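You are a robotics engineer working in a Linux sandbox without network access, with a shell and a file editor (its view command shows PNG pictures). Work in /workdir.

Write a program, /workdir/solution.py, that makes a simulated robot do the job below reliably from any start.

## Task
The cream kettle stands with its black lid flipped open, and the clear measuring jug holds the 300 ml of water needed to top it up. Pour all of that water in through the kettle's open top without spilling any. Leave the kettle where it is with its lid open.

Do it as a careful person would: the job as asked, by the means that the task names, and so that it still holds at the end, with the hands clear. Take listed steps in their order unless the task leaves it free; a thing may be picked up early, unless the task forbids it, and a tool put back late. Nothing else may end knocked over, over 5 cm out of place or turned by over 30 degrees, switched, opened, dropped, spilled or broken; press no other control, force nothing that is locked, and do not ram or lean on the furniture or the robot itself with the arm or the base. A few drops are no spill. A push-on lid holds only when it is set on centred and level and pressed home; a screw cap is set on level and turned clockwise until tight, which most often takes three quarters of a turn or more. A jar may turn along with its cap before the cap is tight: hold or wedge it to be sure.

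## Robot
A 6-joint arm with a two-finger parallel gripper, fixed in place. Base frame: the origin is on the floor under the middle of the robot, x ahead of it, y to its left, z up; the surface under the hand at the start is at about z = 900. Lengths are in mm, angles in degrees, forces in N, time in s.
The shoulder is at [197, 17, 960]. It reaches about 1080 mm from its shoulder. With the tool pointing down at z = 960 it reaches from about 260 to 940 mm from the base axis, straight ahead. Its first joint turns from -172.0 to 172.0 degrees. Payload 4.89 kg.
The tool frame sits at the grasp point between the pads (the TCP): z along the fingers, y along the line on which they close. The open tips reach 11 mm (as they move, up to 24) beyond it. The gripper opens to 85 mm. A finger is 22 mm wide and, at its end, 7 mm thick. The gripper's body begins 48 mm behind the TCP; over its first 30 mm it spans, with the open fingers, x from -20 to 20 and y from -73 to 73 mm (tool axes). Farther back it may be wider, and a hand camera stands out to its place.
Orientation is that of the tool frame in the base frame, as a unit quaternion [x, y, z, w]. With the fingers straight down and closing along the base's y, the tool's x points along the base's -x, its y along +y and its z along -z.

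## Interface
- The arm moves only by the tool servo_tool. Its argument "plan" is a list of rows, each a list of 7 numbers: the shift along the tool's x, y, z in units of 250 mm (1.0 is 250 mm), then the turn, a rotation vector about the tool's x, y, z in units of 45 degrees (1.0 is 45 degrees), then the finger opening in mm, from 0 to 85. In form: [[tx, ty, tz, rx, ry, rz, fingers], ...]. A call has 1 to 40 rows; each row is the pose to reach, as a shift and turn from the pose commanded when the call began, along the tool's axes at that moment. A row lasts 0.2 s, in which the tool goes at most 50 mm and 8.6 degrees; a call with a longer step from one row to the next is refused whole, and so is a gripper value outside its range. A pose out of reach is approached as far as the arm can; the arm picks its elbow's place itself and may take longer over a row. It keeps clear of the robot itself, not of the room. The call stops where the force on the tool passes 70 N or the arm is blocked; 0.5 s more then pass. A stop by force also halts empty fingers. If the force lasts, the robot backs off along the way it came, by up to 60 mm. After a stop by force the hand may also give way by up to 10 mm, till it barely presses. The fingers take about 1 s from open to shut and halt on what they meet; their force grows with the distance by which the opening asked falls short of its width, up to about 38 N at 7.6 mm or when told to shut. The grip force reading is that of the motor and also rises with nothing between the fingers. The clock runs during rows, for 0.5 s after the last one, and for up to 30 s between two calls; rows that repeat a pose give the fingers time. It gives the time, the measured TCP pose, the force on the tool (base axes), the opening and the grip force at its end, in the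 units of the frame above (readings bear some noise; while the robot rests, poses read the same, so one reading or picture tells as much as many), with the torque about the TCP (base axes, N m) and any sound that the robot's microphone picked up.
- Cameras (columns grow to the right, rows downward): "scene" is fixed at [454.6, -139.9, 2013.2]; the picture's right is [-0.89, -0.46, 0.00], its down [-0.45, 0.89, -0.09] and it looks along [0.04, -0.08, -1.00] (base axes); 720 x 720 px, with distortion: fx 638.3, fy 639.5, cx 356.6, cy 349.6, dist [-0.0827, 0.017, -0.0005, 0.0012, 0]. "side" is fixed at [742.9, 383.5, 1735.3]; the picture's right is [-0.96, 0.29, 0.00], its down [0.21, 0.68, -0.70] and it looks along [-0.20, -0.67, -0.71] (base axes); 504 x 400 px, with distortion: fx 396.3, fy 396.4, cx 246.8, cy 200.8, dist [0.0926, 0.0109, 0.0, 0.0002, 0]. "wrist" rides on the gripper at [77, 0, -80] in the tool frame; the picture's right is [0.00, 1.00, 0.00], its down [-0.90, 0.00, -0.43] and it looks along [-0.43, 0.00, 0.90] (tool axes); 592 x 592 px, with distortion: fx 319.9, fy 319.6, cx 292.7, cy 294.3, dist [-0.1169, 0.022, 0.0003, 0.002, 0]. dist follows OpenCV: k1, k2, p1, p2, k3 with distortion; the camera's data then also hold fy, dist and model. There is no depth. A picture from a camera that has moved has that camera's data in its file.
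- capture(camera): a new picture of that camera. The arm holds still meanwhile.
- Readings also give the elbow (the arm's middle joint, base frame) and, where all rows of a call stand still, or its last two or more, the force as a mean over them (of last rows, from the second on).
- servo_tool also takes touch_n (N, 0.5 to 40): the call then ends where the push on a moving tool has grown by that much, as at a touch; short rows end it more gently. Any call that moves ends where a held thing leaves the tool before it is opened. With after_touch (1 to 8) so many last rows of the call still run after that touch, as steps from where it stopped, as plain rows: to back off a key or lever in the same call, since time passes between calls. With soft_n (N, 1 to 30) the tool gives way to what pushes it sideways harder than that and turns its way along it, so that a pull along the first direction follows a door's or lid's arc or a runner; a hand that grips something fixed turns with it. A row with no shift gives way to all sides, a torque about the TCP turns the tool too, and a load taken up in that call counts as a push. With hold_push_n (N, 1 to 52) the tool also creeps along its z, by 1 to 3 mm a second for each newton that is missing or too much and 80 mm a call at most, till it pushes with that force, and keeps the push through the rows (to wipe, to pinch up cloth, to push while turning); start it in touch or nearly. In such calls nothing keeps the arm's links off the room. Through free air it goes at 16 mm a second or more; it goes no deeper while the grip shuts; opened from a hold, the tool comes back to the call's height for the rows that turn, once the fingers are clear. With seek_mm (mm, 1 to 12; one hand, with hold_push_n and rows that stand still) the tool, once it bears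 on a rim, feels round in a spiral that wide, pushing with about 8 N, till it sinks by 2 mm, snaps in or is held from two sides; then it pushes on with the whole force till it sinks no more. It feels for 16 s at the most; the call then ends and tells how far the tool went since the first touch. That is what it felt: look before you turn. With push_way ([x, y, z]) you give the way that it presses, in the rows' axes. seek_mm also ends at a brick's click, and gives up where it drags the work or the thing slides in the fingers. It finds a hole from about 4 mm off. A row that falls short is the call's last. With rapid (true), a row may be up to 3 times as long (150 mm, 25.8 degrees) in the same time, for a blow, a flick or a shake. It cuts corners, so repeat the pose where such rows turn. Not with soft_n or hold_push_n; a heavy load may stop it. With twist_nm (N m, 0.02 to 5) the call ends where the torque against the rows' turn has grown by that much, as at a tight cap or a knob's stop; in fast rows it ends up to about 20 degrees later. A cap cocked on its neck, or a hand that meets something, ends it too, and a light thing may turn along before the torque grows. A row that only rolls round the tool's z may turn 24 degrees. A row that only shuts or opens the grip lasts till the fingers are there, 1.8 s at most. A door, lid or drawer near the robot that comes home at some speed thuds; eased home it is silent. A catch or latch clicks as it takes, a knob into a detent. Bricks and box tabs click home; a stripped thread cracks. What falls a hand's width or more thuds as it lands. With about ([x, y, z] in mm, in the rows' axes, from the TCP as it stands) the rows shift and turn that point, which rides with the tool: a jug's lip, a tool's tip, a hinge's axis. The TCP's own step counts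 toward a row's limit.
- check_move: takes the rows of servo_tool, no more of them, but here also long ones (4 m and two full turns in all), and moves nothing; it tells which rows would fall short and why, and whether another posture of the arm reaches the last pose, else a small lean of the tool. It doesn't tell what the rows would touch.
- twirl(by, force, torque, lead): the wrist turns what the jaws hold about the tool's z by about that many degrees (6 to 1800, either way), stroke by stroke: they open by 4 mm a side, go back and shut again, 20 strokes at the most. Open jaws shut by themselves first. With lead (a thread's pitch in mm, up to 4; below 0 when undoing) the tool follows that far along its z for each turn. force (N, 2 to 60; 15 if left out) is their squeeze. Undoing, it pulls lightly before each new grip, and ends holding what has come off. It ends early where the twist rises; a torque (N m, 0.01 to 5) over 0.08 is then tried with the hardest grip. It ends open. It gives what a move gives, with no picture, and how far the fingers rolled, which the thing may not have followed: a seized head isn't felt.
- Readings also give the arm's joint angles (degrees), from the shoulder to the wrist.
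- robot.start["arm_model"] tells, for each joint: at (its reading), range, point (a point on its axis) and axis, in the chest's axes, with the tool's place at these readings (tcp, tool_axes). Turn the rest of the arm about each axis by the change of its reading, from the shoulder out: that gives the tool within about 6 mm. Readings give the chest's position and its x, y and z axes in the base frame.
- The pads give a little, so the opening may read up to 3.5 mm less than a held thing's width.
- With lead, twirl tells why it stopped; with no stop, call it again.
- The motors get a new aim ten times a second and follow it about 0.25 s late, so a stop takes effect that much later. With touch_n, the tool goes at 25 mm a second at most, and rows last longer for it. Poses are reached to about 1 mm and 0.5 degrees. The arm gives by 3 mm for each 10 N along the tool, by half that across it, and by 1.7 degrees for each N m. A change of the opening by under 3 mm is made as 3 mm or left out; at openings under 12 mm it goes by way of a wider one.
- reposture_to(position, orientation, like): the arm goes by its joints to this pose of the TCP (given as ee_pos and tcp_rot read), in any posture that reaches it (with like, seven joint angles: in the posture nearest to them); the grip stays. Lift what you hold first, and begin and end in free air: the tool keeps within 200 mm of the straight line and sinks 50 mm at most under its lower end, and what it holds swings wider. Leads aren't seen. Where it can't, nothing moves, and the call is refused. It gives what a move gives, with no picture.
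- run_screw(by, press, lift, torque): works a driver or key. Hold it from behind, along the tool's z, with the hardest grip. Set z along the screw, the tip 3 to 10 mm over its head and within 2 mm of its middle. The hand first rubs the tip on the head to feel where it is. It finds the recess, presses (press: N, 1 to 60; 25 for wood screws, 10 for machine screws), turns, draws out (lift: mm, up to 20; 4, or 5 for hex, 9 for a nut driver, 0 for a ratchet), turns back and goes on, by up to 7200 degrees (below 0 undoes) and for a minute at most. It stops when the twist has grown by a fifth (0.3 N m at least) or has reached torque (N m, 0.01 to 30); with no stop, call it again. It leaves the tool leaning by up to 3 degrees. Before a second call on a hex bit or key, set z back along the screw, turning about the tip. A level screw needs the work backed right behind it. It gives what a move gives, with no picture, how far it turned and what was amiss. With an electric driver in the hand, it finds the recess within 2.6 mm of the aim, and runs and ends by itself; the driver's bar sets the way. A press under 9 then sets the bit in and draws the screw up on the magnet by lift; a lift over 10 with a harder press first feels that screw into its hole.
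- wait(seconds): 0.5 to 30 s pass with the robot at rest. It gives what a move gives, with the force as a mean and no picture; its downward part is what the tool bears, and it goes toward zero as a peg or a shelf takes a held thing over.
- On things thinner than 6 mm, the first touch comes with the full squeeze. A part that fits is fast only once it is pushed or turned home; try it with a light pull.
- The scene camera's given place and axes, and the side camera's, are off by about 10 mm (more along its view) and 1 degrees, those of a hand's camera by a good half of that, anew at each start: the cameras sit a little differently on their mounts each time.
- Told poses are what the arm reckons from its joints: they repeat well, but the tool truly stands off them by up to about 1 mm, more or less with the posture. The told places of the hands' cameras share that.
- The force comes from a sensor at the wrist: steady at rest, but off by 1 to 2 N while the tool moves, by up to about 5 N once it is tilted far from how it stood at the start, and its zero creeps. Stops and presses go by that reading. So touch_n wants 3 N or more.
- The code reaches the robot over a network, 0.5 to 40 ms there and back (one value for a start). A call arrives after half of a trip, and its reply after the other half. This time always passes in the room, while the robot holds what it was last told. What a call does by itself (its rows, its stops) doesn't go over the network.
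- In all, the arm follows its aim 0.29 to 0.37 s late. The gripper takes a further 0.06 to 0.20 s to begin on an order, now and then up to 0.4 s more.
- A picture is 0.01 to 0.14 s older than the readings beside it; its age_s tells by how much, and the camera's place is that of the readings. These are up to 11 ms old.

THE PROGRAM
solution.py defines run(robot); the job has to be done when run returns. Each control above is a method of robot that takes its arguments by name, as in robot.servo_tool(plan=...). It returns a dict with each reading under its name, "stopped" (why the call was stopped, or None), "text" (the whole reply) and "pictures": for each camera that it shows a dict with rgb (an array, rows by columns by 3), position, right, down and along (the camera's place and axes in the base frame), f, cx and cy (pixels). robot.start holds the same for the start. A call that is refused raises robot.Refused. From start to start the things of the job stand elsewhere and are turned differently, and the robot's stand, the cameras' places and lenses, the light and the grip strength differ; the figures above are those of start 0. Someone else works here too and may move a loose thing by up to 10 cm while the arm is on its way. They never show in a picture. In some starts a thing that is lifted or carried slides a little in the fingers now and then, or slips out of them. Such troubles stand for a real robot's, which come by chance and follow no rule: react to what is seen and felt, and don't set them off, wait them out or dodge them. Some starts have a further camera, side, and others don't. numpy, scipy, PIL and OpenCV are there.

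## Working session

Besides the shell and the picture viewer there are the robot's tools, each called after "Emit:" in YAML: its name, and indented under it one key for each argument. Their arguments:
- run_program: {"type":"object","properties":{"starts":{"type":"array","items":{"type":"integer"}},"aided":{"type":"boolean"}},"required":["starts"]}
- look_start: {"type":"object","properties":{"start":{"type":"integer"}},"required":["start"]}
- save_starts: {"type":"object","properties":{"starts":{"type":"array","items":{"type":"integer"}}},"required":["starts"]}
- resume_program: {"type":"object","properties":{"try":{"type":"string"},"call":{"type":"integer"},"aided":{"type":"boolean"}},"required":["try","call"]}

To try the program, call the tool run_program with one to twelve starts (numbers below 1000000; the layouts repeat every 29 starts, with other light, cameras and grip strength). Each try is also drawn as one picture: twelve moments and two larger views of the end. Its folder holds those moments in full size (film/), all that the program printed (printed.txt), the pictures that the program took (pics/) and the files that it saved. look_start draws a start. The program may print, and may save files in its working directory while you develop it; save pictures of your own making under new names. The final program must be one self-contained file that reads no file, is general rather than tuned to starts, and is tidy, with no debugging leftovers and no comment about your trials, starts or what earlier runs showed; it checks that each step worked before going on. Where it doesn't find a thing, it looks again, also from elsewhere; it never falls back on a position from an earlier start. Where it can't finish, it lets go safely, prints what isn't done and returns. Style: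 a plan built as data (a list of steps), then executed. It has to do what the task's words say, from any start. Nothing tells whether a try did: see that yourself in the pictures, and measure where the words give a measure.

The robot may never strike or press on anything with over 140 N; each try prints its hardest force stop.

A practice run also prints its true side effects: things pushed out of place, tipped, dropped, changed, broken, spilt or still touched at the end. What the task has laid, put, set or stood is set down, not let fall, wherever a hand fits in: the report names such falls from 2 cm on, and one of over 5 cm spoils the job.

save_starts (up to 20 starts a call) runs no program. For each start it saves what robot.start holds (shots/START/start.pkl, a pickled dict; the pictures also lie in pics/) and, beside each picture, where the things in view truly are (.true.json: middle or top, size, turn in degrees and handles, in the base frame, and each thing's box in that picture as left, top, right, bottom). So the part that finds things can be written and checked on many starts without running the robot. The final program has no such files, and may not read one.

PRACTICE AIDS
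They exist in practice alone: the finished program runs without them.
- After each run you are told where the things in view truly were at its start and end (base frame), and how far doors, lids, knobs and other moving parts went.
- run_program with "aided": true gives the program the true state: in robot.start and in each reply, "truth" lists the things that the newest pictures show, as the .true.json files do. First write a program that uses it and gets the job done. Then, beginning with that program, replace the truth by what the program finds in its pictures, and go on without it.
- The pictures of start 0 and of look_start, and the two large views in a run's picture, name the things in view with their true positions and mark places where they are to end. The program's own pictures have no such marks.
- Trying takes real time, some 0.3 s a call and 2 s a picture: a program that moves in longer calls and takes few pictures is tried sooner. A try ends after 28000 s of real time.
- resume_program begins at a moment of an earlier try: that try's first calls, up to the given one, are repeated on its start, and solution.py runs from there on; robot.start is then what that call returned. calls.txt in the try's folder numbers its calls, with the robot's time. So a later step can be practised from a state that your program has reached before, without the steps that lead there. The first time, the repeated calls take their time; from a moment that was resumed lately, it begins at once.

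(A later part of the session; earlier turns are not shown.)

```bash
cd /workdir && cat build.sh && wc -l src/*.py && cat src/a_head.py src/b_vision.py
```

```text
cd /workdir/src
cat a_head.py b_vision.py c_room.py d_plan.py e_job.py > ../solution.py
[ "$1" = dev ] && cat z_hooks.py >> ../solution.py
python -m py_compile ../solution.py; wc -l ../solution.py
  100 src/a_head.py
  200 src/b_vision.py
   70 src/c_room.py
  238 src/d_plan.py
  347 src/e_job.py
   58 src/z_hooks.py
 1013 total
"""Pour the water from the measuring jug into the open kettle.

The hand camera finds the counter, the kettle and the jug. The jug is taken by
its handle from the side, so that pouring is a roll of the wrist. Where the
handle cannot be reached like that, the jug is first swivelled on the counter,
and swivelled back when it is empty.

Lengths are in mm, angles in degrees, forces in N. Poses are 4 x 4 matrices.
The frames of jug and kettle stand on the counter, with x toward the handle.
"""
import itertools
from collections import namedtuple

import cv2
import numpy as np
from scipy import ndimage
from scipy.optimize import least_squares
from scipy.spatial.transform import Rotation

COUNTER = 900.0
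X, Y, Z = np.eye(3)


class Setback(Exception):
    """A step didn't work."""


class Unseen(Setback):
    """The pictures so far don't show what is looked for."""


# ---------------------------------------------------------------- geometry

def unit(v):
    return v / np.linalg.norm(v, axis=-1, keepdims=True)


def wrap(angle):
    return (angle + 180) % 360 - 180


def toward(azimuth):
    a = np.radians(azimuth)
    return np.stack([np.cos(a), np.sin(a), 0 * a], -1)


def azimuth_of(v):
    return np.degrees(np.arctan2(v[1], v[0]))


def frame(axes=np.eye(3), origin=(0, 0, 0)):
    pose = np.eye(4)
    pose[:3, :3], pose[:3, 3] = axes, origin
    return pose


def shift(v):
    return frame(origin=v)


def turn(vector):
    return frame(cv2.Rodrigues(np.radians(vector, dtype=float))[0])


def standing(x, y, yaw=0.0):
    return shift([x, y, COUNTER]) @ turn(Z * yaw)


def yaw_of(pose):
    return azimuth_of(pose[:3, 0])


def apply(pose, points):
    return np.asarray(points) @ pose[:3, :3].T + pose[:3, 3]


def step_between(a, b):
    """Shift and rotation vector from pose a to pose b, in the axes of a."""
    d = np.linalg.inv(a) @ b
    return d[:3, 3], Rotation.from_matrix(d[:3, :3]).as_rotvec(degrees=True)


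def near(a, b, mm, degrees):
    move, spin = step_between(a, b)
    return np.linalg.norm(move) < mm and np.linalg.norm(spin) < degrees


def easing(steps):
    """Shares of a way that speed up and slow down, none larger than one of so many even steps."""
    n = int(np.pi / 2 * steps) + 1
    return (1 - np.cos(np.pi * np.arange(1, n + 1) / n)) / 2


def glide(a, b, mm, degrees):
    """Poses along the straight way from a to b, in steps no larger than given."""
    move, spin = step_between(a, b)
    size = max(np.linalg.norm(move) / mm, np.linalg.norm(spin) / degrees)
    return [a @ shift(move * s) @ turn(spin * s) for s in easing(size)]


# ------------------------------------------------------------------ vision

class View:
    """A picture of the hand camera, with the channels that things are found in."""

    def __init__(self, picture, mount=np.eye(4)):
        left, _, right = np.linalg.svd([picture["right"], picture["down"], picture["along"]])
        self.told = frame((left @ right).T, picture["position"])
        self.pose = self.told @ mount
        self.focal = np.array([picture["f"], picture.get("fy", picture["f"])])
        self.centre = np.array([picture["cx"], picture["cy"]])
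        self.dist = np.array(picture.get("dist", np.zeros(5)), float)
        self.grey = cv2.cvtColor(picture["rgb"], cv2.COLOR_RGB2GRAY)
        r, g, b = cv2.split(cv2.GaussianBlur(picture["rgb"].astype(np.float32), (0, 0), 0.9) + 10)
        # Wood grain cancels out of the haze, while clear plastic and water raise it.
        self.haze = np.log(b / r) - 0.6 * np.log(g)
        self.dark = -np.log(np.maximum(np.maximum(r, g), b) + 20)
        self.wood = (r > 1.4 * b) & (g > b) & (g > 0.62 * r) & (g > 100)
        if self.wood.any():
            hue = np.log(r / g) - 0.4 * np.log(r / b)
            haze, hue = (c - np.median(c[self.wood]) for c in (self.haze, hue))
            self.wood = ndimage.binary_opening((haze < 0.11) & (haze > -0.2) & (abs(hue) < 0.08),
                                               iterations=2)

    def pixels(self, points):
        p = apply(np.linalg.inv(self.pose), points)
        x, y = (p[..., i] / np.maximum(p[..., 2], 1) for i in (0, 1))
        k1, k2, p1, p2, k3 = self.dist
        rr = np.minimum(x * x + y * y, 4)
        s = 1 + rr * (k1 + rr * (k2 + rr * k3))
        bent = [x * s + 2 * p1 * x * y + p2 * (rr + 2 * x * x),
                y * s + 2 * p2 * x * y + p1 * (rr + 2 * y * y)]
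        return np.where(rr[..., None] < 4, np.stack(bent, -1) * self.focal + self.centre, -9)

    def on_level(self, pixels, z):
        lens = np.c_[np.r_[np.diag(self.focal), [[0, 0]]], [*self.centre, 1]]
        flat = cv2.undistortPoints(pixels[:, None].astype(float), lens, self.dist)[:, 0]
        rays = np.c_[flat, np.ones(len(flat))] @ self.pose[:3, :3].T
        return self.pose[:3, 3] + rays * (z - self.pose[2, 3]) / rays[:, 2:]

    def sample(self, channel, points):
        """A channel's values at a table of points; NaN outside the picture."""
        image = getattr(self, channel).astype(np.float32, copy=False)
        return cv2.remap(image, self.pixels(points).astype(np.float32), None,
                         cv2.INTER_LINEAR, borderValue=np.nan)


def calibrate(views):
    """The camera's offset from its told place: with it, the counter's grain agrees in all views."""
    sift = cv2.SIFT_create(3000, contrastThreshold=0.015, enable_precise_upscale=True)
    features = [(view, *sift.detectAndCompute(view.grey, None)) for view in views]
    pairs = []
    for (a, keys_a, marks_a), (b, keys_b, marks_b) in itertools.combinations(features, 2):
        if min(len(keys_a), len(keys_b)) < 2:
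            continue
        found = np.array([keys_a[m.queryIdx].pt + keys_b[m.trainIdx].pt
                          for m, rival in cv2.BFMatcher().knnMatch(marks_a, marks_b, k=2)
                          if m.distance < 0.75 * rival.distance])
        if len(found) > 8:
            apart = a.on_level(found[:, :2], COUNTER) - b.on_level(found[:, 2:], COUNTER)
            found = found[np.linalg.norm(apart, axis=1) < 25]
        if len(found) > 8:
            pairs.append((a, b, found))
    if not pairs:
        raise Unseen("the pictures show too little of the counter")

    def errors(x):
        for view in views:
            view.pose = view.told @ shift(x[:3]) @ turn(x[3:6])
        return np.concatenate([b.pixels(a.on_level(found[:, :2], COUNTER + x[6])) - found[:, 2:]
                               for a, b, found in pairs])

    x, spread = np.zeros(7), np.array([6, 6, 8, 0.5, 0.5, 0.5, 1])
    for scale in (8, 3, 1.5, 1, 1):
        weight = 1 / np.sqrt(1 + (errors(x) ** 2).sum(1, keepdims=True) / scale ** 2)
        x = least_squares(lambda x: np.r_[(errors(x) * weight).ravel(), x / spread], x).x
    if np.sum(np.linalg.norm(errors(x), axis=1) < 1.5) < 60:
        raise Unseen("the pictures of the counter don't agree")
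    return shift(x[:3]) @ turn(x[3:6])


def band(points, across, wide, deep=0.0, rounding=0.0, sides=(1, -1)):
    """The edges of a bar along points, with half sizes wide (along across) and deep."""
    along = unit(np.gradient(points, axis=0))
    across = np.broadcast_to(across, points.shape)
    rounding = np.broadcast_to(rounding, len(points))
    return np.concatenate([np.c_[points, side * along, wide * across,
                                 deep * np.cross(along, across), rounding] for side in sides])


def curve(corners, n):
    corners = np.array(corners, float)
    run = np.r_[0, np.cumsum(np.linalg.norm(np.diff(corners, axis=0), axis=1))]
    return np.stack([np.interp(np.linspace(0, run[-1], n), run, c) for c in corners.T], -1)


def ring(radius, z, n, spout=0.0, spread=40.0):
    angles = np.linspace(0, 360, n, endpoint=False)
    bulge = spout * np.cos(np.pi / 2 * np.minimum(abs(angles - 180) / spread, 1)) ** 2
    return toward(angles) * (radius + bulge)[:, None] + Z * z


def disc(radius, z, n, **spout):
    points = ring(radius - 10, z, n, **spout)
    return band(points, unit(points * [1, 1, 0]), 10, sides=(-1,))


# A thing's edges: the round ones, which show whatever way it is turned, and the whole of them.
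# They are steps of about that contrast in a channel; a find that scores under least isn't believed.
Shape = namedtuple("Shape", "name channel contrast least round whole")

JUG = Shape(
    "jug", "haze", 0.04, 0.18,
    np.r_[band(ring(59, 144, 24), Z, 0, rounding=1), disc(52, 38, 24)],
    np.r_[band(ring(59, 144, 72, spout=13), Z, 0, rounding=1),
          band(np.r_[curve([(64, 0, 134), (82, 0, 134), (92, 0, 128)], 20),
                     curve([(94, 0, 121), (96, 0, 114), (93.5, 0, 36)], 28)], Y, 8.5, 3, 3)])

WATER = Shape("water", "haze", 0.15, 0.38, None, disc(51, 0, 48))

KETTLE = Shape(
    "kettle", "dark", 0.4, 0.33,
    np.r_[disc(56, 212, 32), disc(89, 8, 16)],
    np.r_[disc(56, 212, 72, spout=17, spread=34), disc(89, 8, 24),
          band(curve([(70, 0, 196), (105, 0, 197), (122, 0, 180), (127, 0, 80), (115, 0, 58)], 20),
               Y, 0, rounding=11)])


def agreement(shape, edges, poses, views, probe):
    """How well the edges show at each pose, from -1 to 1, probed so many mm to either side."""
    poses = np.reshape(poses, (-1, 4, 4))
    if len(poses) > 500:
        return np.concatenate([agreement(shape, edges, poses[i:i + 500], views, probe)
                               for i in range(0, len(poses), 500)])
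    centre, along, wide, deep = (edges[:, i:i + 3] @ poses[:, :3, :3].transpose(0, 2, 1)
                                 for i in (0, 3, 6, 9))
    centre = centre + poses[:, None, :3, 3]
    scores = []
    for view in views:
        sight = centre - view.pose[:3, 3]
        distance = np.linalg.norm(sight, axis=-1, keepdims=True)
        normal = np.cross(along, sight / distance)
        out = unit(normal)
        half = (abs((out * wide).sum(-1)) + abs((out * deep).sum(-1)) + edges[:, 12])[..., None]
        reach = np.maximum(probe, 1.5 * distance / view.focal[0])
        rise = (view.sample(shape.channel, centre + out * np.maximum(half - reach, 0))
                - view.sample(shape.channel, centre + out * (half + reach))) / shape.contrast
        # A step much larger than the shape's contrast is the edge of something else.
        vote = rise / np.hypot(1, rise) / (1 + (rise / 5) ** 4)
        scores.append(np.nan_to_num(vote) * (normal * out).sum(-1))
    return np.mean(scores, (0, 2))


def grid(pose, spacing, offsets, turns):
    """Standing poses round the given one."""
    offsets = spacing * np.arange(-offsets, offsets + 1)
    poses = np.repeat([pose @ turn(Z * angle) for angle in turns], len(offsets) ** 2, 0)
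    poses[:, :2, 3] += np.tile(list(itertools.product(offsets, offsets)), (len(turns), 1))
    return poses


def refine(shape, expected, views, pull=0.0):
    """The best pose near the expected one, and its score. Each mm away from it costs pull."""
    middle_and_handle = np.transpose([(0, 0, 0, 1), (90, 0, 0, 1)])

    def best(poses, probe):
        scores = agreement(shape, shape.whole, poses, views, probe)
        away = np.linalg.norm((poses - expected) @ middle_and_handle, axis=1).sum(1)
        i = np.argmax(scores - pull * away)
        return poses[i], scores[i]

    rough, _ = best(grid(expected, 3.0, 5, np.arange(-15, 16, 3)), 3.0)
    finer = np.concatenate([grid(pose, 1.0, 3, np.arange(-7, 8)) for pose in (expected, rough)])
    return best(grid(best(finer, 1.2)[0], 0.4, 2, np.arange(-1, 1.1, 0.5)), 1.2)


def find(shape, views, spots):
    """The best standing pose at any of the spots, and its score."""
    poses = np.tile(standing(0, 0), (len(spots), 1, 1))
    poses[:, :2, 3] = spots
    scores, likely = agreement(shape, shape.round, poses, views, 4), []
    for _ in range(4):
        best = scores.argmax()
        scores[np.linalg.norm(spots - spots[best], axis=1) < 20] = -1
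        likely.extend(grid(poses[best], 3.0, 2, np.arange(0, 360, 6)))
    return refine(shape, likely[agreement(shape, shape.whole, likely, views, 3.0).argmax()], views)


def believed(shape, pose, score):
    if score < shape.least:
        raise Unseen(f"the {shape.name} wasn't found")
    return pose


def holds_water(jug, views):
    """Whether a water surface shows in the jug, at any level."""
    levels = [shift(Z * z) @ jug for z in range(8, 70, 3)]
    return agreement(WATER, WATER.whole, levels, views, 2.5).max() > WATER.least
```

```bash
cd /workdir && cat src/c_room.py src/d_plan.py
```

```text
# ---------------------------------------------------------------- the room

def from_box(points, low, high):
    return np.linalg.norm(np.maximum(np.maximum(low - points, points - high), 0), axis=-1)


class Room:
    """What stands in the way. Space is free where the bare counter was seen through it."""

    CELL = 8.0
    CORNER = np.array([0.0, -800.0, COUNTER])
    SIZE = (160, 175, 45)
    TALLEST = 200           # taken for clutter whose top wasn't seen
    SHELF = (240, 560)      # depth and height of the wall shelf over the counter

    def __init__(self, views):
        self.cells = self.CORNER + self.CELL * np.moveaxis(np.indices(self.SIZE), 0, -1)
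        self.height = np.full(self.SIZE[:2], float(self.TALLEST))
        for level in range(int(self.TALLEST / self.CELL), -1, -1):
            for view in views:
                self.height[view.sample("wood", self.cells[:, :, level]) > 0.99] = level * self.CELL
        patches = ndimage.binary_opening(self.height == 0, iterations=2)
        if not patches.any():
            raise Unseen("the counter isn't in sight")
        # Things on the counter cut it into patches; those that lie near each other are one.
        groups = ndimage.label(ndimage.binary_dilation(patches, iterations=6))[0] * patches
        bare = self.cells[:, :, 0][groups == np.bincount(groups[patches]).argmax()]
        self.corners = cv2.boxPoints(cv2.minAreaRect(bare[:, :2].astype(np.float32)))
        sides = np.c_[self.corners[1:3] - self.corners[:2], [0, 0]]
        across = unit(min(sides, key=np.linalg.norm))
        self.inward = across * np.sign(across @ bare.mean(0))
        self.front, self.wall = np.percentile(bare @ self.inward, [0.1, 99.9])
        self.kettle = self.distance = None

    def spots(self):
        """Places on the counter, a few mm apart."""
        spots = np.mgrid[0:1280:4.0, -800:600:4.0].reshape(2, -1).T
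        return spots[[cv2.pointPolygonTest(self.corners, tuple(spot), True) > 20 for spot in spots]]

    def furnished(self, kettle, jug):
        """Kettle and jug have shapes of their own; all else is clutter."""
        self.kettle, self.wall = kettle, max(self.wall, kettle[:3, 3] @ self.inward + 89)
        floor, height = self.cells[:, :, 0], ndimage.grey_closing(self.height, 3)
        for pose, radius, reach in ((kettle, 105, 150), (jug, 70, 110)):
            p = apply(np.linalg.inv(pose), floor)
            handle = from_box(p, [0, 0, 0], [reach - 25, 0, 0]) < 25
            height[(np.hypot(p[..., 0], p[..., 1]) < radius) | handle] = 0
        height[floor @ self.inward < self.front + 3 * self.CELL] = 0
        solid = self.cells[..., 2] - COUNTER < ndimage.grey_opening(height, 2)[..., None]
        self.distance = ndimage.distance_transform_edt(~solid) * self.CELL
        return self

    def clearance(self, points):
        """The distance from each point to the nearest obstacle."""
        index = np.moveaxis((points - self.CORNER) / self.CELL, -1, 0)
        clutter = ndimage.map_coordinates(self.distance, index, order=1, mode="nearest")
        depth, z = points @ self.inward, points[..., 2] - COUNTER
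        counter = np.hypot(np.maximum(self.front - depth, 0), np.maximum(z, 0))
        shelf = np.hypot(np.maximum(self.wall - self.SHELF[0] - depth, 0),
                         np.maximum(self.SHELF[1] - z, 0))
        p = apply(np.linalg.inv(self.kettle), points)
        radius = np.interp(z, [25, 30, 212], [89, 78, 61])
        beside = np.maximum(np.hypot(p[..., 0], p[..., 1]) - radius, 0)
        body = np.hypot(beside, np.maximum(z - 213, 0))
        spout = from_box(p, [-79, -22, 170], [0, 22, 213])
        handle = from_box(p, [0, -13, 38], [141, 13, 209])
        lid = from_box(p, [42, -58, 212], [82, 58, 335])
        return np.min([clutter, counter, self.wall - depth, shelf, body, spout, handle, lid], 0)


# ------------------------------------------------------------------- paths

HUB = (430, 60, 1300)                   # free air, where the wrist may turn over
UPRIGHT = (-15, 0, 70, 65, 90, 0)       # posture for looking and for the top grip
FLIPPED = (-15, 0, 110, 0, -110, 15)    # posture for the side grip
CAMERA = np.array([77, 0, -80])
RIM = 212                               # of the kettle
LIP = np.array([-72, 0, 143])           # of the jug
TILTS, LIP_OVER_RIM = (45, 60, 70, 85, 103), (88, 52, 38, 25, 25)

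# The tool's poses on the jug: gripping, just clear of it, and looking at it on the way in or out.
# width: the least and the most that the fingers read when they hold.
# tuck: the last stretch of the way in, where only half-shut knuckles clear the jug's wall.
Grip = namedtuple("Grip", "pose clear look posture opening width tuck")


def side_grip():
    """Level fingers on the handle, just under its top, which catches the jug if it slides."""
    pose = frame(np.c_[Z, X, Y], (95, -6, 103))
    clear = pose @ shift(4 * X - 66 * Z) @ turn(-Y * 12)
    look = pose @ shift(25 * X - 71 * Z) @ turn(-Y * 25)
    return Grip(pose, clear, look, FLIPPED, 24, (6, 15), 7)


def top_grip(point, roll, opening, width):
    pose = shift(point) @ turn(Z * roll) @ turn(X * 180)
    clear, look = (frame(pose[:3, :3], (x, y, 185)) for x, y in (point[:2], (30, 0)))
    return Grip(pose, clear, look @ shift(-30 * X), UPRIGHT, opening, width, 0)


SIDE_GRIP = side_grip()
HANDLE_GRIPS = [top_grip((90, 0, 108), roll, 46, (17, 26)) for roll in (180, 0)]
RIM_GRIPS = [top_grip(58 * toward(azimuth) + 132 * Z, azimuth + roll, 26, (1, 8))
             for azimuth in (50, -50, 90, -90, 125, -125) for roll in (90, -90)]

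# Top grips and the margin to keep off obstacles, from the best choice to the last resort.
CHOICES = [(HANDLE_GRIPS, 10), (RIM_GRIPS, 10),
           (HANDLE_GRIPS + RIM_GRIPS, 4), (HANDLE_GRIPS + RIM_GRIPS, 0)]


def lookout(target, distance, heading, lean):
    """The tool's pose for a look at the target, along a line that leans toward the heading."""
    axes = (turn(Z * heading) @ turn(Y * (192 - lean)))[:3, :3]
    sight = apply(turn(Z * heading) @ turn(-Y * lean), -Z)
    return frame(axes, target - distance * sight - axes @ CAMERA)


def at_hub(pose):
    return frame(pose[:3, :3], HUB)


def raised(pose):
    return shift(Z * max(0, COUNTER + 250 - pose[2, 3])) @ pose


def way_out(jug, grip):
    look = jug @ grip.look
    return [jug @ grip.pose, jug @ grip.clear, look, raised(look), at_hub(look)]


def swivelling(start, end, angle, share):
    """The jug's poses as it turns by a share of the angle, slides, and turns by the rest."""
    first, last = (np.r_[pose[:2, 3], yaw_of(start) + angle * share] for pose in (start, end))
    corners = [first - (0, 0, angle * share), first, last, last + (0, 0, angle * (1 - share))]
    poses = [start]
    for a, b in zip(corners, corners[1:]):
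        size = max(np.linalg.norm((b - a)[:2]) / 6, abs(b - a)[2] / 3.5)
        poses += [standing(*(a + (b - a) * s)) for s in easing(size + 2) if size > 0.1]
    return poses


def pouring(kettle, heading, tilt):
    """The jug's pose with its lip over the kettle's opening."""
    lip = kettle[:3, 3] - 10 * toward(heading) + Z * (RIM + np.interp(tilt, TILTS, LIP_OVER_RIM))
    return shift(lip) @ turn(Z * (heading + 180)) @ turn(-Y * tilt) @ shift(-LIP)


def carrying(jug, kettle, heading):
    """The jug's poses: lifted, with the kettle in view, and tipped beside the kettle."""
    ready = standing(*(kettle[:3, 3] + 250 * toward(heading + 90))[:2], heading + 180)
    aside = 70 * toward(heading + 90) - 30 * toward(heading) + 10 * Z
    return [shift(Z * RIM) @ jug, shift(Z * (RIM + 35)) @ ready,
            shift(aside) @ pouring(kettle, heading, TILTS[0] - 10)]


JUG_SKIN = np.r_[ring(58, 30, 16), ring(57, 85, 16), ring(60, 144, 16), [LIP],
                 curve([(70, 0, 138), (100, 0, 134), (102, 0, 32)], 7)]


def hand_balls(opening):
    """Centres and radii of balls that cover the hand, in the tool's frame."""
    finger = [(opening / 2 + 5, 14, 12), (opening / 2 + 5, -8, 12), (opening / 2 + 26, -28, 16),
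              (54, -60, 22)]
    return np.array([(0, side * y, z, r) for y, z, r in finger for side in (1, -1)]
                    + [(0, 0, z, 42) for z in (-75, -110, -150, -190)]
                    + [(-30, 0, -92, 28), (77, 0, -88, 22)])


class Chain:
    """The arm's kinematics."""

    FOLDED = 154            # with the elbow bent further, the arm meets the robot's body

    def __init__(self, start):
        model = start["arm_model"]
        chest = frame(np.transpose(start["chest axes"]), start["chest position"])
        self.real = np.any(model["axis"], axis=1)
        self.at, self.limits, points, axes = (np.array(model[key], float)[self.real]
                                              for key in ("at", "range", "point", "axis"))
        self.limits[2, 1] = min(self.limits[2, 1], self.FOLDED)
        self.points, self.axes = apply(chest, points), unit(axes @ chest[:3, :3].T)
        self.tool = measured(start)

    def forward(self, joints):
        pose, points, axes = np.eye(4), [], []
        for point, axis, angle in zip(self.points, self.axes, joints - self.at):
            points.append(apply(pose, point))
            axes.append(pose[:3, :3] @ axis)
            link = turn(axis * angle)
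            link[:3, 3] = point - link[:3, :3] @ point
            pose = pose @ link
        return pose @ self.tool, np.array(points), np.array(axes)

    def solve(self, goal, joints):
        """The joints for a pose, nearest to the given ones; None where there are none."""
        for _ in range(15):
            tool, points, axes = self.forward(joints)
            spin = Rotation.from_matrix(goal[:3, :3] @ tool[:3, :3].T).as_rotvec()
            error = np.r_[(goal[:3, 3] - tool[:3, 3]) / 300, spin]
            if np.linalg.norm(error) < 3e-3:
                return joints
            jacobian = np.c_[np.cross(axes, tool[:3, 3] - points) / 300, axes].T
            change = np.linalg.solve(jacobian.T @ jacobian + 1e-4 * np.eye(6), jacobian.T @ error)
            joints = joints + np.degrees(change) / max(1, abs(change).max() / 0.4)
        return None

    def settle(self, goal, posture):
        """The joints for a pose, in that posture."""
        joints = np.array(posture, float)
        for pose in glide(self.forward(joints)[0], goal, 150, 30):
            joints = self.solve(pose, joints)
            if joints is None:
                break
        return joints

    def comfortable(self, joints, slack):
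        """So many degrees off the joints' limits, and off a straight elbow or wrist."""
        low, high = self.limits.T
        return (joints is not None and np.all((low + slack < joints) & (joints < high - slack))
                and joints[2] > 10 + slack and abs(abs(joints[4]) - 90) < 80 - slack)

    def link_centres(self, joints):
        _, p, axes = self.forward(joints)
        return curve([p[1], p[2] + 130 * axes[2], *p[2:]], 24)


class Planner:
    """Chooses grips and paths that the arm can follow without touching anything."""

    def __init__(self, chain, room):
        self.chain, self.room = chain, room

    @staticmethod
    def traced(path):
        return np.array([path[0]] + [pose for a, b in zip(path, path[1:])
                                     for pose in glide(a, b, 35, 12)])

    def gaps(self, poses, points):
        return self.room.clearance(np.array([apply(pose, points) for pose in poses]))

    def jug_passes(self, path, margin):
        """Whether the jug keeps the margin, or as much room as it has where it stands upright."""
        gaps = self.gaps(self.traced(path), JUG_SKIN).min(1)
        ends = gaps[[0, -1] if path[-1][2, 2] > 0.99 else [0]]
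        return gaps.min() >= min(margin, ends.min() - 2)

    def arm_passes(self, path, posture, opening, margin):
        """Whether the tool can follow a path that starts at the hub."""
        poses, balls = self.traced(path), hand_balls(opening)
        if (self.gaps(poses, balls[:, :3]) - balls[:, 3]).min() < margin:
            return False
        joints, links = self.chain.settle(poses[0], posture), []
        for pose in poses:
            joints = None if joints is None else self.chain.solve(pose, joints)
            if not self.chain.comfortable(joints, 2 + margin / 2):
                return False
            links.append(self.chain.link_centres(joints))
        return self.room.clearance(np.array(links)).min() >= 55 + margin

    def possible(self, grip, moves, margin):
        """Whether the jug can be gripped at the first pose and moved through the others."""
        path = way_out(moves[0], grip)[::-1] + [jug @ grip.pose for jug in moves[1:]]
        if grip.posture == UPRIGHT:
            path += way_out(moves[-1], grip)
        return (self.jug_passes(moves, margin)
                and self.arm_passes(path, grip.posture, grip.opening, margin))

    def heading(self, jug, margin):
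        """A direction to pour along after a side grip, or None."""
        kettle = self.room.kettle
        if not self.possible(SIDE_GRIP, [jug], margin):
            return None
        for heading in yaw_of(kettle) + np.array([5, 20, -10, 35]):
            tipping = [pouring(kettle, heading, tilt) for tilt in TILTS]
            if self.possible(SIDE_GRIP, [jug, *carrying(jug, kettle, heading), *tipping], margin):
                return heading
        return None

    def swivel(self, start, end, grips, margin):
        """A top grip and the poses that take the jug from start to end, or None."""
        short = wrap(yaw_of(end) - yaw_of(start))
        long = short - np.copysign(360, short)
        for angle, share in itertools.product((short, long), (1, 0, 0.5)):
            moves = swivelling(start, end, angle, share)
            for grip in grips:
                if self.possible(grip, moves[:-1:3] + moves[-1:], margin):
                    return grip, moves
        return None

    def staging(self, jug, grips, margin):
        """The least swivel after which the jug can be taken from the side, or None."""
        options = [(x, y, skew) for x, y in itertools.product(range(-450, 451, 30), repeat=2)
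                   for skew in (0, 20, -20, 45, -45, 90)]
        for x, y, skew in sorted(options, key=lambda o: np.hypot(*o[:2]) + abs(o[2])):
            end = standing(*(jug[:2, 3] + (x, y)), yaw_of(self.room.kettle) + 180 + skew)
            on_counter = end[:3, 3] @ self.room.inward > self.room.front + 80
            if (on_counter and self.gaps(end[None], JUG_SKIN).min() > margin + 6
                    and self.heading(end, margin + 6) is not None):
                swivel = self.swivel(jug, end, grips, margin)
                if swivel:
                    return swivel
        return None


def measured(reading):
    return frame(Rotation.from_quat(reading["tcp_rot"]).as_matrix(), reading["ee_pos"])
```

```bash
cd /workdir && cat src/e_job.py
```

```text
# ----------------------------------------------------------------- the arm

# Speeds, in mm and degrees per row.
FREE, CARRY, NEAR, GENTLE, POURING = (35, 4), (14, 2.5), (10, 3), (3, 0.7), (4, 0.8)


class Arm:
    """Moves the tool to poses in the base frame."""

    def __init__(self, robot):
        self.robot, self.chain = robot, Chain(robot.start)
        self.reading, self.aim, self.opening = robot.start, measured(robot.start), 85

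    def follow(self, poses, **options):
        """Go through the poses. A stop is a setback, but a touch that was asked for gives False."""
        for i in range(0, len(poses), 40):
            part = poses[i:i + 40]
            steps = (step_between(self.aim, pose) for pose in part)
            rows = [np.r_[move / 250, spin / 45, self.opening].tolist() for move, spin in steps]
            self.reading = self.robot.servo_tool(plan=rows, **options)
            stopped, reached = self.reading["stopped"], measured(self.reading)
            short = not near(reached, part[-1], 8, 4)
            self.aim = reached if stopped or short else part[-1]
            if stopped and "touch_n" in options:
                return False
            if stopped or short:
                raise Setback(f"the arm stopped short ({stopped or 'out of reach'})")
        return True

    def move(self, pose, speed=FREE, **options):
        return self.follow(glide(self.aim, pose, *speed) + [pose], **options)

    def feel_to(self, pose):
        if not self.move(pose, NEAR, touch_n=5):
            raise Setback("the hand met something")

    def fingers(self, opening):
        """Open or shut the fingers, and give the width that they reach."""
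        self.opening = opening
        self.follow([self.aim] * 5)
        return self.reading["width"]

    def face(self, pose, posture):
        """At the hub, take up a pose's orientation in that posture."""
        self.move(at_hub(self.aim))
        joints = self.chain.settle(at_hub(pose), posture)
        like = np.zeros(len(self.chain.real))
        like[self.chain.real] = posture if joints is None else joints
        self.reading = self.robot.reposture_to(
            position=list(HUB), orientation=Rotation.from_matrix(pose[:3, :3]).as_quat().tolist(),
            like=like.tolist())
        self.aim = measured(self.reading)
        if not near(self.aim, at_hub(pose), 8, 4):
            raise Setback("the wrist didn't come round")

    def rest(self, seconds):
        self.reading = self.robot.wait(seconds=seconds)

    def load(self):
        """The downward force on the tool, at rest."""
        self.rest(1.0)
        return -self.reading["contact_force"][2]

    def picture(self):
        return self.robot.capture(camera="wrist")["pictures"]["wrist"]


# ----------------------------------------------------------------- the job

# Where to look from, until all is found: target on the counter, distance, heading, lean.
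LOOKOUTS = [((620, -80), 600, 25, 28), ((560, -140), 560, -15, 18), ((620, -80), 600, -45, 28),
            ((540, -200), 600, -75, 30), ((660, 80), 560, -10, 25), ((480, -300), 560, -45, 25)]


class Job:
    """What is known of the scene, and the actions that the plan is made of."""

    def __init__(self, robot):
        self.arm = Arm(robot)
        self.mount = self.planner = self.jug = self.kettle = self.heading = None
        self.doubted = []       # places where a thing seemed to be missing
        self.home = None        # where the jug stood when it was first gripped
        self.grip = None        # the grip whose fingers are at the jug
        self.way_back = []      # the tool's poses that have led the jug away from the counter
        self.tare = 0.0
        self.tipped = self.empty = False

    # Looking

    def look(self):
        return View(self.arm.picture(), self.mount)

    def survey(self):
        lookouts = [lookout(np.r_[target, COUNTER], *aspect) for target, *aspect in LOOKOUTS]
        self.arm.opening = 85
        self.arm.face(lookouts[0], UPRIGHT)
        views, trouble = [], None
        for pose in lookouts:
            self.arm.move(pose)
            views.append(View(self.arm.picture()))
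            if len(views) >= 3:
                try:
                    self.recognise(views)
                    return self.inspect(views)
                except Unseen as error:
                    trouble = error
        raise trouble

    def recognise(self, views):
        self.mount = calibrate(views)
        room = Room(views)
        self.kettle = believed(KETTLE, *find(KETTLE, views[-3:], room.spots()))
        self.jug = believed(JUG, *find(JUG, views[-3:], room.spots()))
        self.planner = Planner(self.arm.chain, room.furnished(self.kettle, self.jug))

    def inspect(self, views):
        """Look at the jug from two sides, near by."""
        centre, close = apply(self.jug, 80 * Z), []
        ahead = azimuth_of(self.planner.room.inward)
        for headings in ((-45, -25, 0), (70, 45, 25)):
            for heading in headings:
                pose = lookout(centre, 360, ahead + heading, 22)
                path = [at_hub(self.arm.aim), self.arm.aim, pose, at_hub(pose)]
                if self.planner.arm_passes(path, UPRIGHT, 85, 15):
                    self.arm.move(pose)
                    close.append(self.look())
                    break
        self.mount = calibrate(views + close)
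        self.jug = believed(JUG, *refine(JUG, self.jug, close or views))
        self.kettle = believed(KETTLE, *refine(KETTLE, self.kettle, views[-3:]))
        self.planner = Planner(self.arm.chain, Room(views + close).furnished(self.kettle, self.jug))
        self.empty = self.tipped and not holds_water(self.jug, close or views)

    def confirm(self, shape, pose, least, mm, degrees):
        """The exact place of a thing expected at pose. A second survey outweighs this picture."""
        seen, score = refine(shape, pose, [self.look()], pull=0.003)
        if score > least and near(seen, pose, mm, degrees):
            return seen
        if any(near(place, pose, 10, 10) for place in self.doubted):
            return pose
        self.doubted.append(pose)
        raise Setback(f"the {shape.name} isn't where it was")

    def confirm_kettle(self):
        self.confirm(KETTLE, self.kettle, least=0.2, mm=16, degrees=15)

    def confirm_empty(self):
        self.empty = not holds_water(self.jug, [self.look()])
        if not self.empty:
            raise Setback("water is left in it")

    # Gripping

    def grasp(self, grip):
        look = self.jug @ grip.look
        self.rise()
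        self.arm.opening = grip.opening
        self.arm.face(look, grip.posture)
        self.arm.move(raised(look))
        self.arm.move(look, NEAR)
        seen = self.confirm(JUG, self.jug, least=0.19, mm=12, degrees=10)
        if grip is SIDE_GRIP:
            # From the side, a picture tells only where the handle lies across the fingers.
            across = step_between(self.jug @ grip.pose, seen @ grip.pose)[0][1]
            seen = self.jug @ shift(across * X)
        self.jug = seen
        self.arm.move(self.jug @ grip.clear, NEAR)
        self.tare = self.arm.load()
        self.grip = grip
        self.arm.feel_to(self.jug @ grip.pose @ shift(-grip.tuck * Z))
        if grip.tuck:
            self.arm.fingers(grip.width[1] + 2)
            self.arm.feel_to(self.jug @ grip.pose)
        self.arm.fingers(0)
        self.check_hold()
        if self.home is None:
            self.home = self.jug

    def check_hold(self):
        least, most = self.grip.width
        if not least < self.arm.reading["width"] < most:
            self.way_back = []
            raise Setback("the fingers don't hold the jug")

    def withdraw(self):
        """Open and back off; then the fingers have to shut on nothing."""
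        self.arm.fingers(self.grip.opening)
        self.arm.move(self.arm.aim @ np.linalg.inv(self.grip.pose) @ self.grip.clear, NEAR)
        if self.arm.fingers(0) > 1.5:
            raise Setback("the jug came along with the hand")
        self.arm.opening, self.grip = self.grip.opening, None

    def release(self):
        look = self.jug @ self.grip.look
        self.withdraw()
        self.arm.move(look, NEAR)
        self.jug = self.confirm(JUG, self.jug, least=0.14, mm=25, degrees=20)

    def rise(self):
        self.arm.move(raised(self.arm.aim), CARRY)

    # Swivelling

    def slide(self, grip, moves):
        """Take the standing jug through the poses, from where it is seen to be."""
        self.grasp(grip)
        offset, skew = (self.jug - moves[0])[:3, 3], wrap(yaw_of(self.jug) - yaw_of(moves[0]))
        self.arm.follow([shift(offset * s) @ jug @ turn(Z * skew * s) @ grip.pose
                         for jug, s in zip(moves, np.linspace(1, 0, len(moves)))])
        self.check_hold()
        self.jug = moves[-1]
        self.release()

    def present_handle(self):
        if self.planner.heading(self.jug, 10) is not None:
            return
        for grips, margin in CHOICES:
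            swivel = self.planner.staging(self.jug, grips, margin)
            if swivel:
                return self.slide(*swivel)
        if self.planner.heading(self.jug, 0) is None:
            raise Setback("there is no room to swivel the jug")

    def swivel_back(self):
        if near(self.jug, self.home, 25, 15):
            return
        for grips, margin in CHOICES:
            swivel = self.planner.swivel(self.jug, self.home, grips, margin)
            if swivel:
                return self.slide(*swivel)
        raise Setback("there is no room to swivel the jug")

    # Pouring

    def take_jug(self):
        for margin in (10, 4, 0):
            self.heading = self.planner.heading(self.jug, margin)
            if self.heading is not None:
                return self.grasp(SIDE_GRIP)
        raise Setback("there is no room to take the jug")

    def carry(self, jug, speed=CARRY):
        self.way_back.append(self.arm.aim)
        self.arm.move(jug @ SIDE_GRIP.pose, speed)
        self.check_hold()

    def carry_back(self, depth):
        while len(self.way_back) > depth:
            self.arm.move(self.way_back[-1], CARRY)
            self.way_back.pop()
            self.check_hold()

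    def lift_jug(self):
        self.carry(shift(30 * Z) @ self.jug, GENTLE)
        if self.arm.load() - self.tare < 1.5:
            raise Setback("the jug didn't come up")

    def bring_to_kettle(self):
        lifted, ready, _ = carrying(self.jug, self.kettle, self.heading)
        self.carry(lifted)
        self.carry(ready)
        self.confirm_kettle()

    def pour(self):
        depth, full = len(self.way_back), self.arm.load()
        first, *rest = (pouring(self.kettle, self.heading, tilt) for tilt in TILTS)
        self.carry(carrying(self.jug, self.kettle, self.heading)[-1])
        self.carry(first, NEAR)
        self.tipped = True
        for jug in rest:
            self.carry(jug, POURING)
        self.arm.rest(4)
        self.carry_back(depth)
        if full - self.arm.load() < 1:
            raise Setback("the jug is no lighter")
        self.confirm_kettle()

    def set_down(self):
        """Lower the jug till the counter bears it, and unhook the fingers from its handle."""
        self.carry_back(1)
        taken, hanging = self.way_back[0], self.arm.load()
        for _ in range(4):
            touched = not self.arm.move(shift(-8 * Z) @ taken, GENTLE, touch_n=4)
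            if hanging - self.arm.load() > 1.5 or not touched:
                break
        self.way_back = []
        self.arm.fingers(SIDE_GRIP.opening)
        self.arm.move(shift(-5 * Z) @ taken, GENTLE)

    def put_down(self):
        self.set_down()
        self.release()

    def stand_clear(self):
        """From any state: set the jug down, let go of it and go back to the hub."""
        if self.way_back:
            self.set_down()
        if self.grip:
            self.withdraw()
        self.rise()
        self.arm.move(at_hub(self.arm.aim))


# ---------------------------------------------------------------- the plan

# A step that needs water is left out once the jug has been seen to be empty.
Step = namedtuple("Step", "aim action needs_water")

PLAN = [
    Step("find the jug and the kettle", Job.survey, False),
    Step("swivel the jug's handle within reach", Job.present_handle, True),
    Step("take the jug by its handle", Job.take_jug, True),
    Step("lift the jug", Job.lift_jug, True),
    Step("bring the jug to the kettle", Job.bring_to_kettle, True),
    Step("pour the water into the kettle", Job.pour, True),
    Step("set the jug down", Job.put_down, True),
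    Step("see that the jug is empty", Job.confirm_empty, True),
    Step("swivel the jug back", Job.swivel_back, False),
    Step("take the hand clear", Job.stand_clear, False),
]
ATTEMPTS = 8


def execute(steps, job, refusal):
    """Do the steps till one fails, and give those that are left."""
    for i, step in enumerate(steps):
        if step.needs_water and job.empty:
            continue
        try:
            step.action(job)
        except (Setback, refusal) as trouble:
            print(f"Couldn't {step.aim}: {trouble}.")
            return steps[i:]
    return []


def run(robot):
    job = Job(robot)
    for _ in range(ATTEMPTS):
        left = execute(PLAN, job, robot.Refused)
        if not left:
            print("Done: the water is in the kettle.")
            return
        if all(execute(PLAN[-1:], job, robot.Refused) for _ in range(3)):
            break
        left = left[:-1]
    print("Not done: " + "; ".join(step.aim for step in left) + ".")
```

```bash
cd /workdir && sh build.sh && rm -rf __pycache__ && awk 'length>100' solution.py | wc -l && grep -n "truth\|open(\|pickle\|imwrite" solution.py; md5sum solution.py; cat dev/ba.py; python -c "print([s%29 for s in range(300,312)])"
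```

```text
955 ../solution.py
0
d30f8be2a5902530a0c0095bd95249a9  solution.py
# before/after side views of the jug in unaided runs -> /tmp/a.png
import sys,glob,json,cv2,numpy as np
tiles=[]
for r in sorted(sum((glob.glob('/workdir/runs/'+p) for p in sys.argv[1:]),[])):
    side=[]
    for f in sorted(glob.glob(r+'/pics/*_wrist.json')):
        c=json.load(open(f))
        if -0.85<c['along'][2]<-0.68 and c['position'][2]<1180: side.append(f[:-5]+'.png')
    ims=[cv2.resize(cv2.imread(f)[140:540,0:400],(235,235),interpolation=cv2.INTER_AREA) for f in (side[-3],side[-1])]
    t=np.hstack(ims); cv2.putText(t,r.split('start')[1],(4,18),0,0.6,(0,255,255),2); tiles.append(t)
while len(tiles)%3: tiles.append(0*tiles[0])
cv2.imwrite('/tmp/a.png',np.vstack([np.hstack(tiles[i:i+3]) for i in range(0,len(tiles),3)]))
[10, 11, 12, 13, 14, 15, 16, 17, 18, 19, 20, 21]
```

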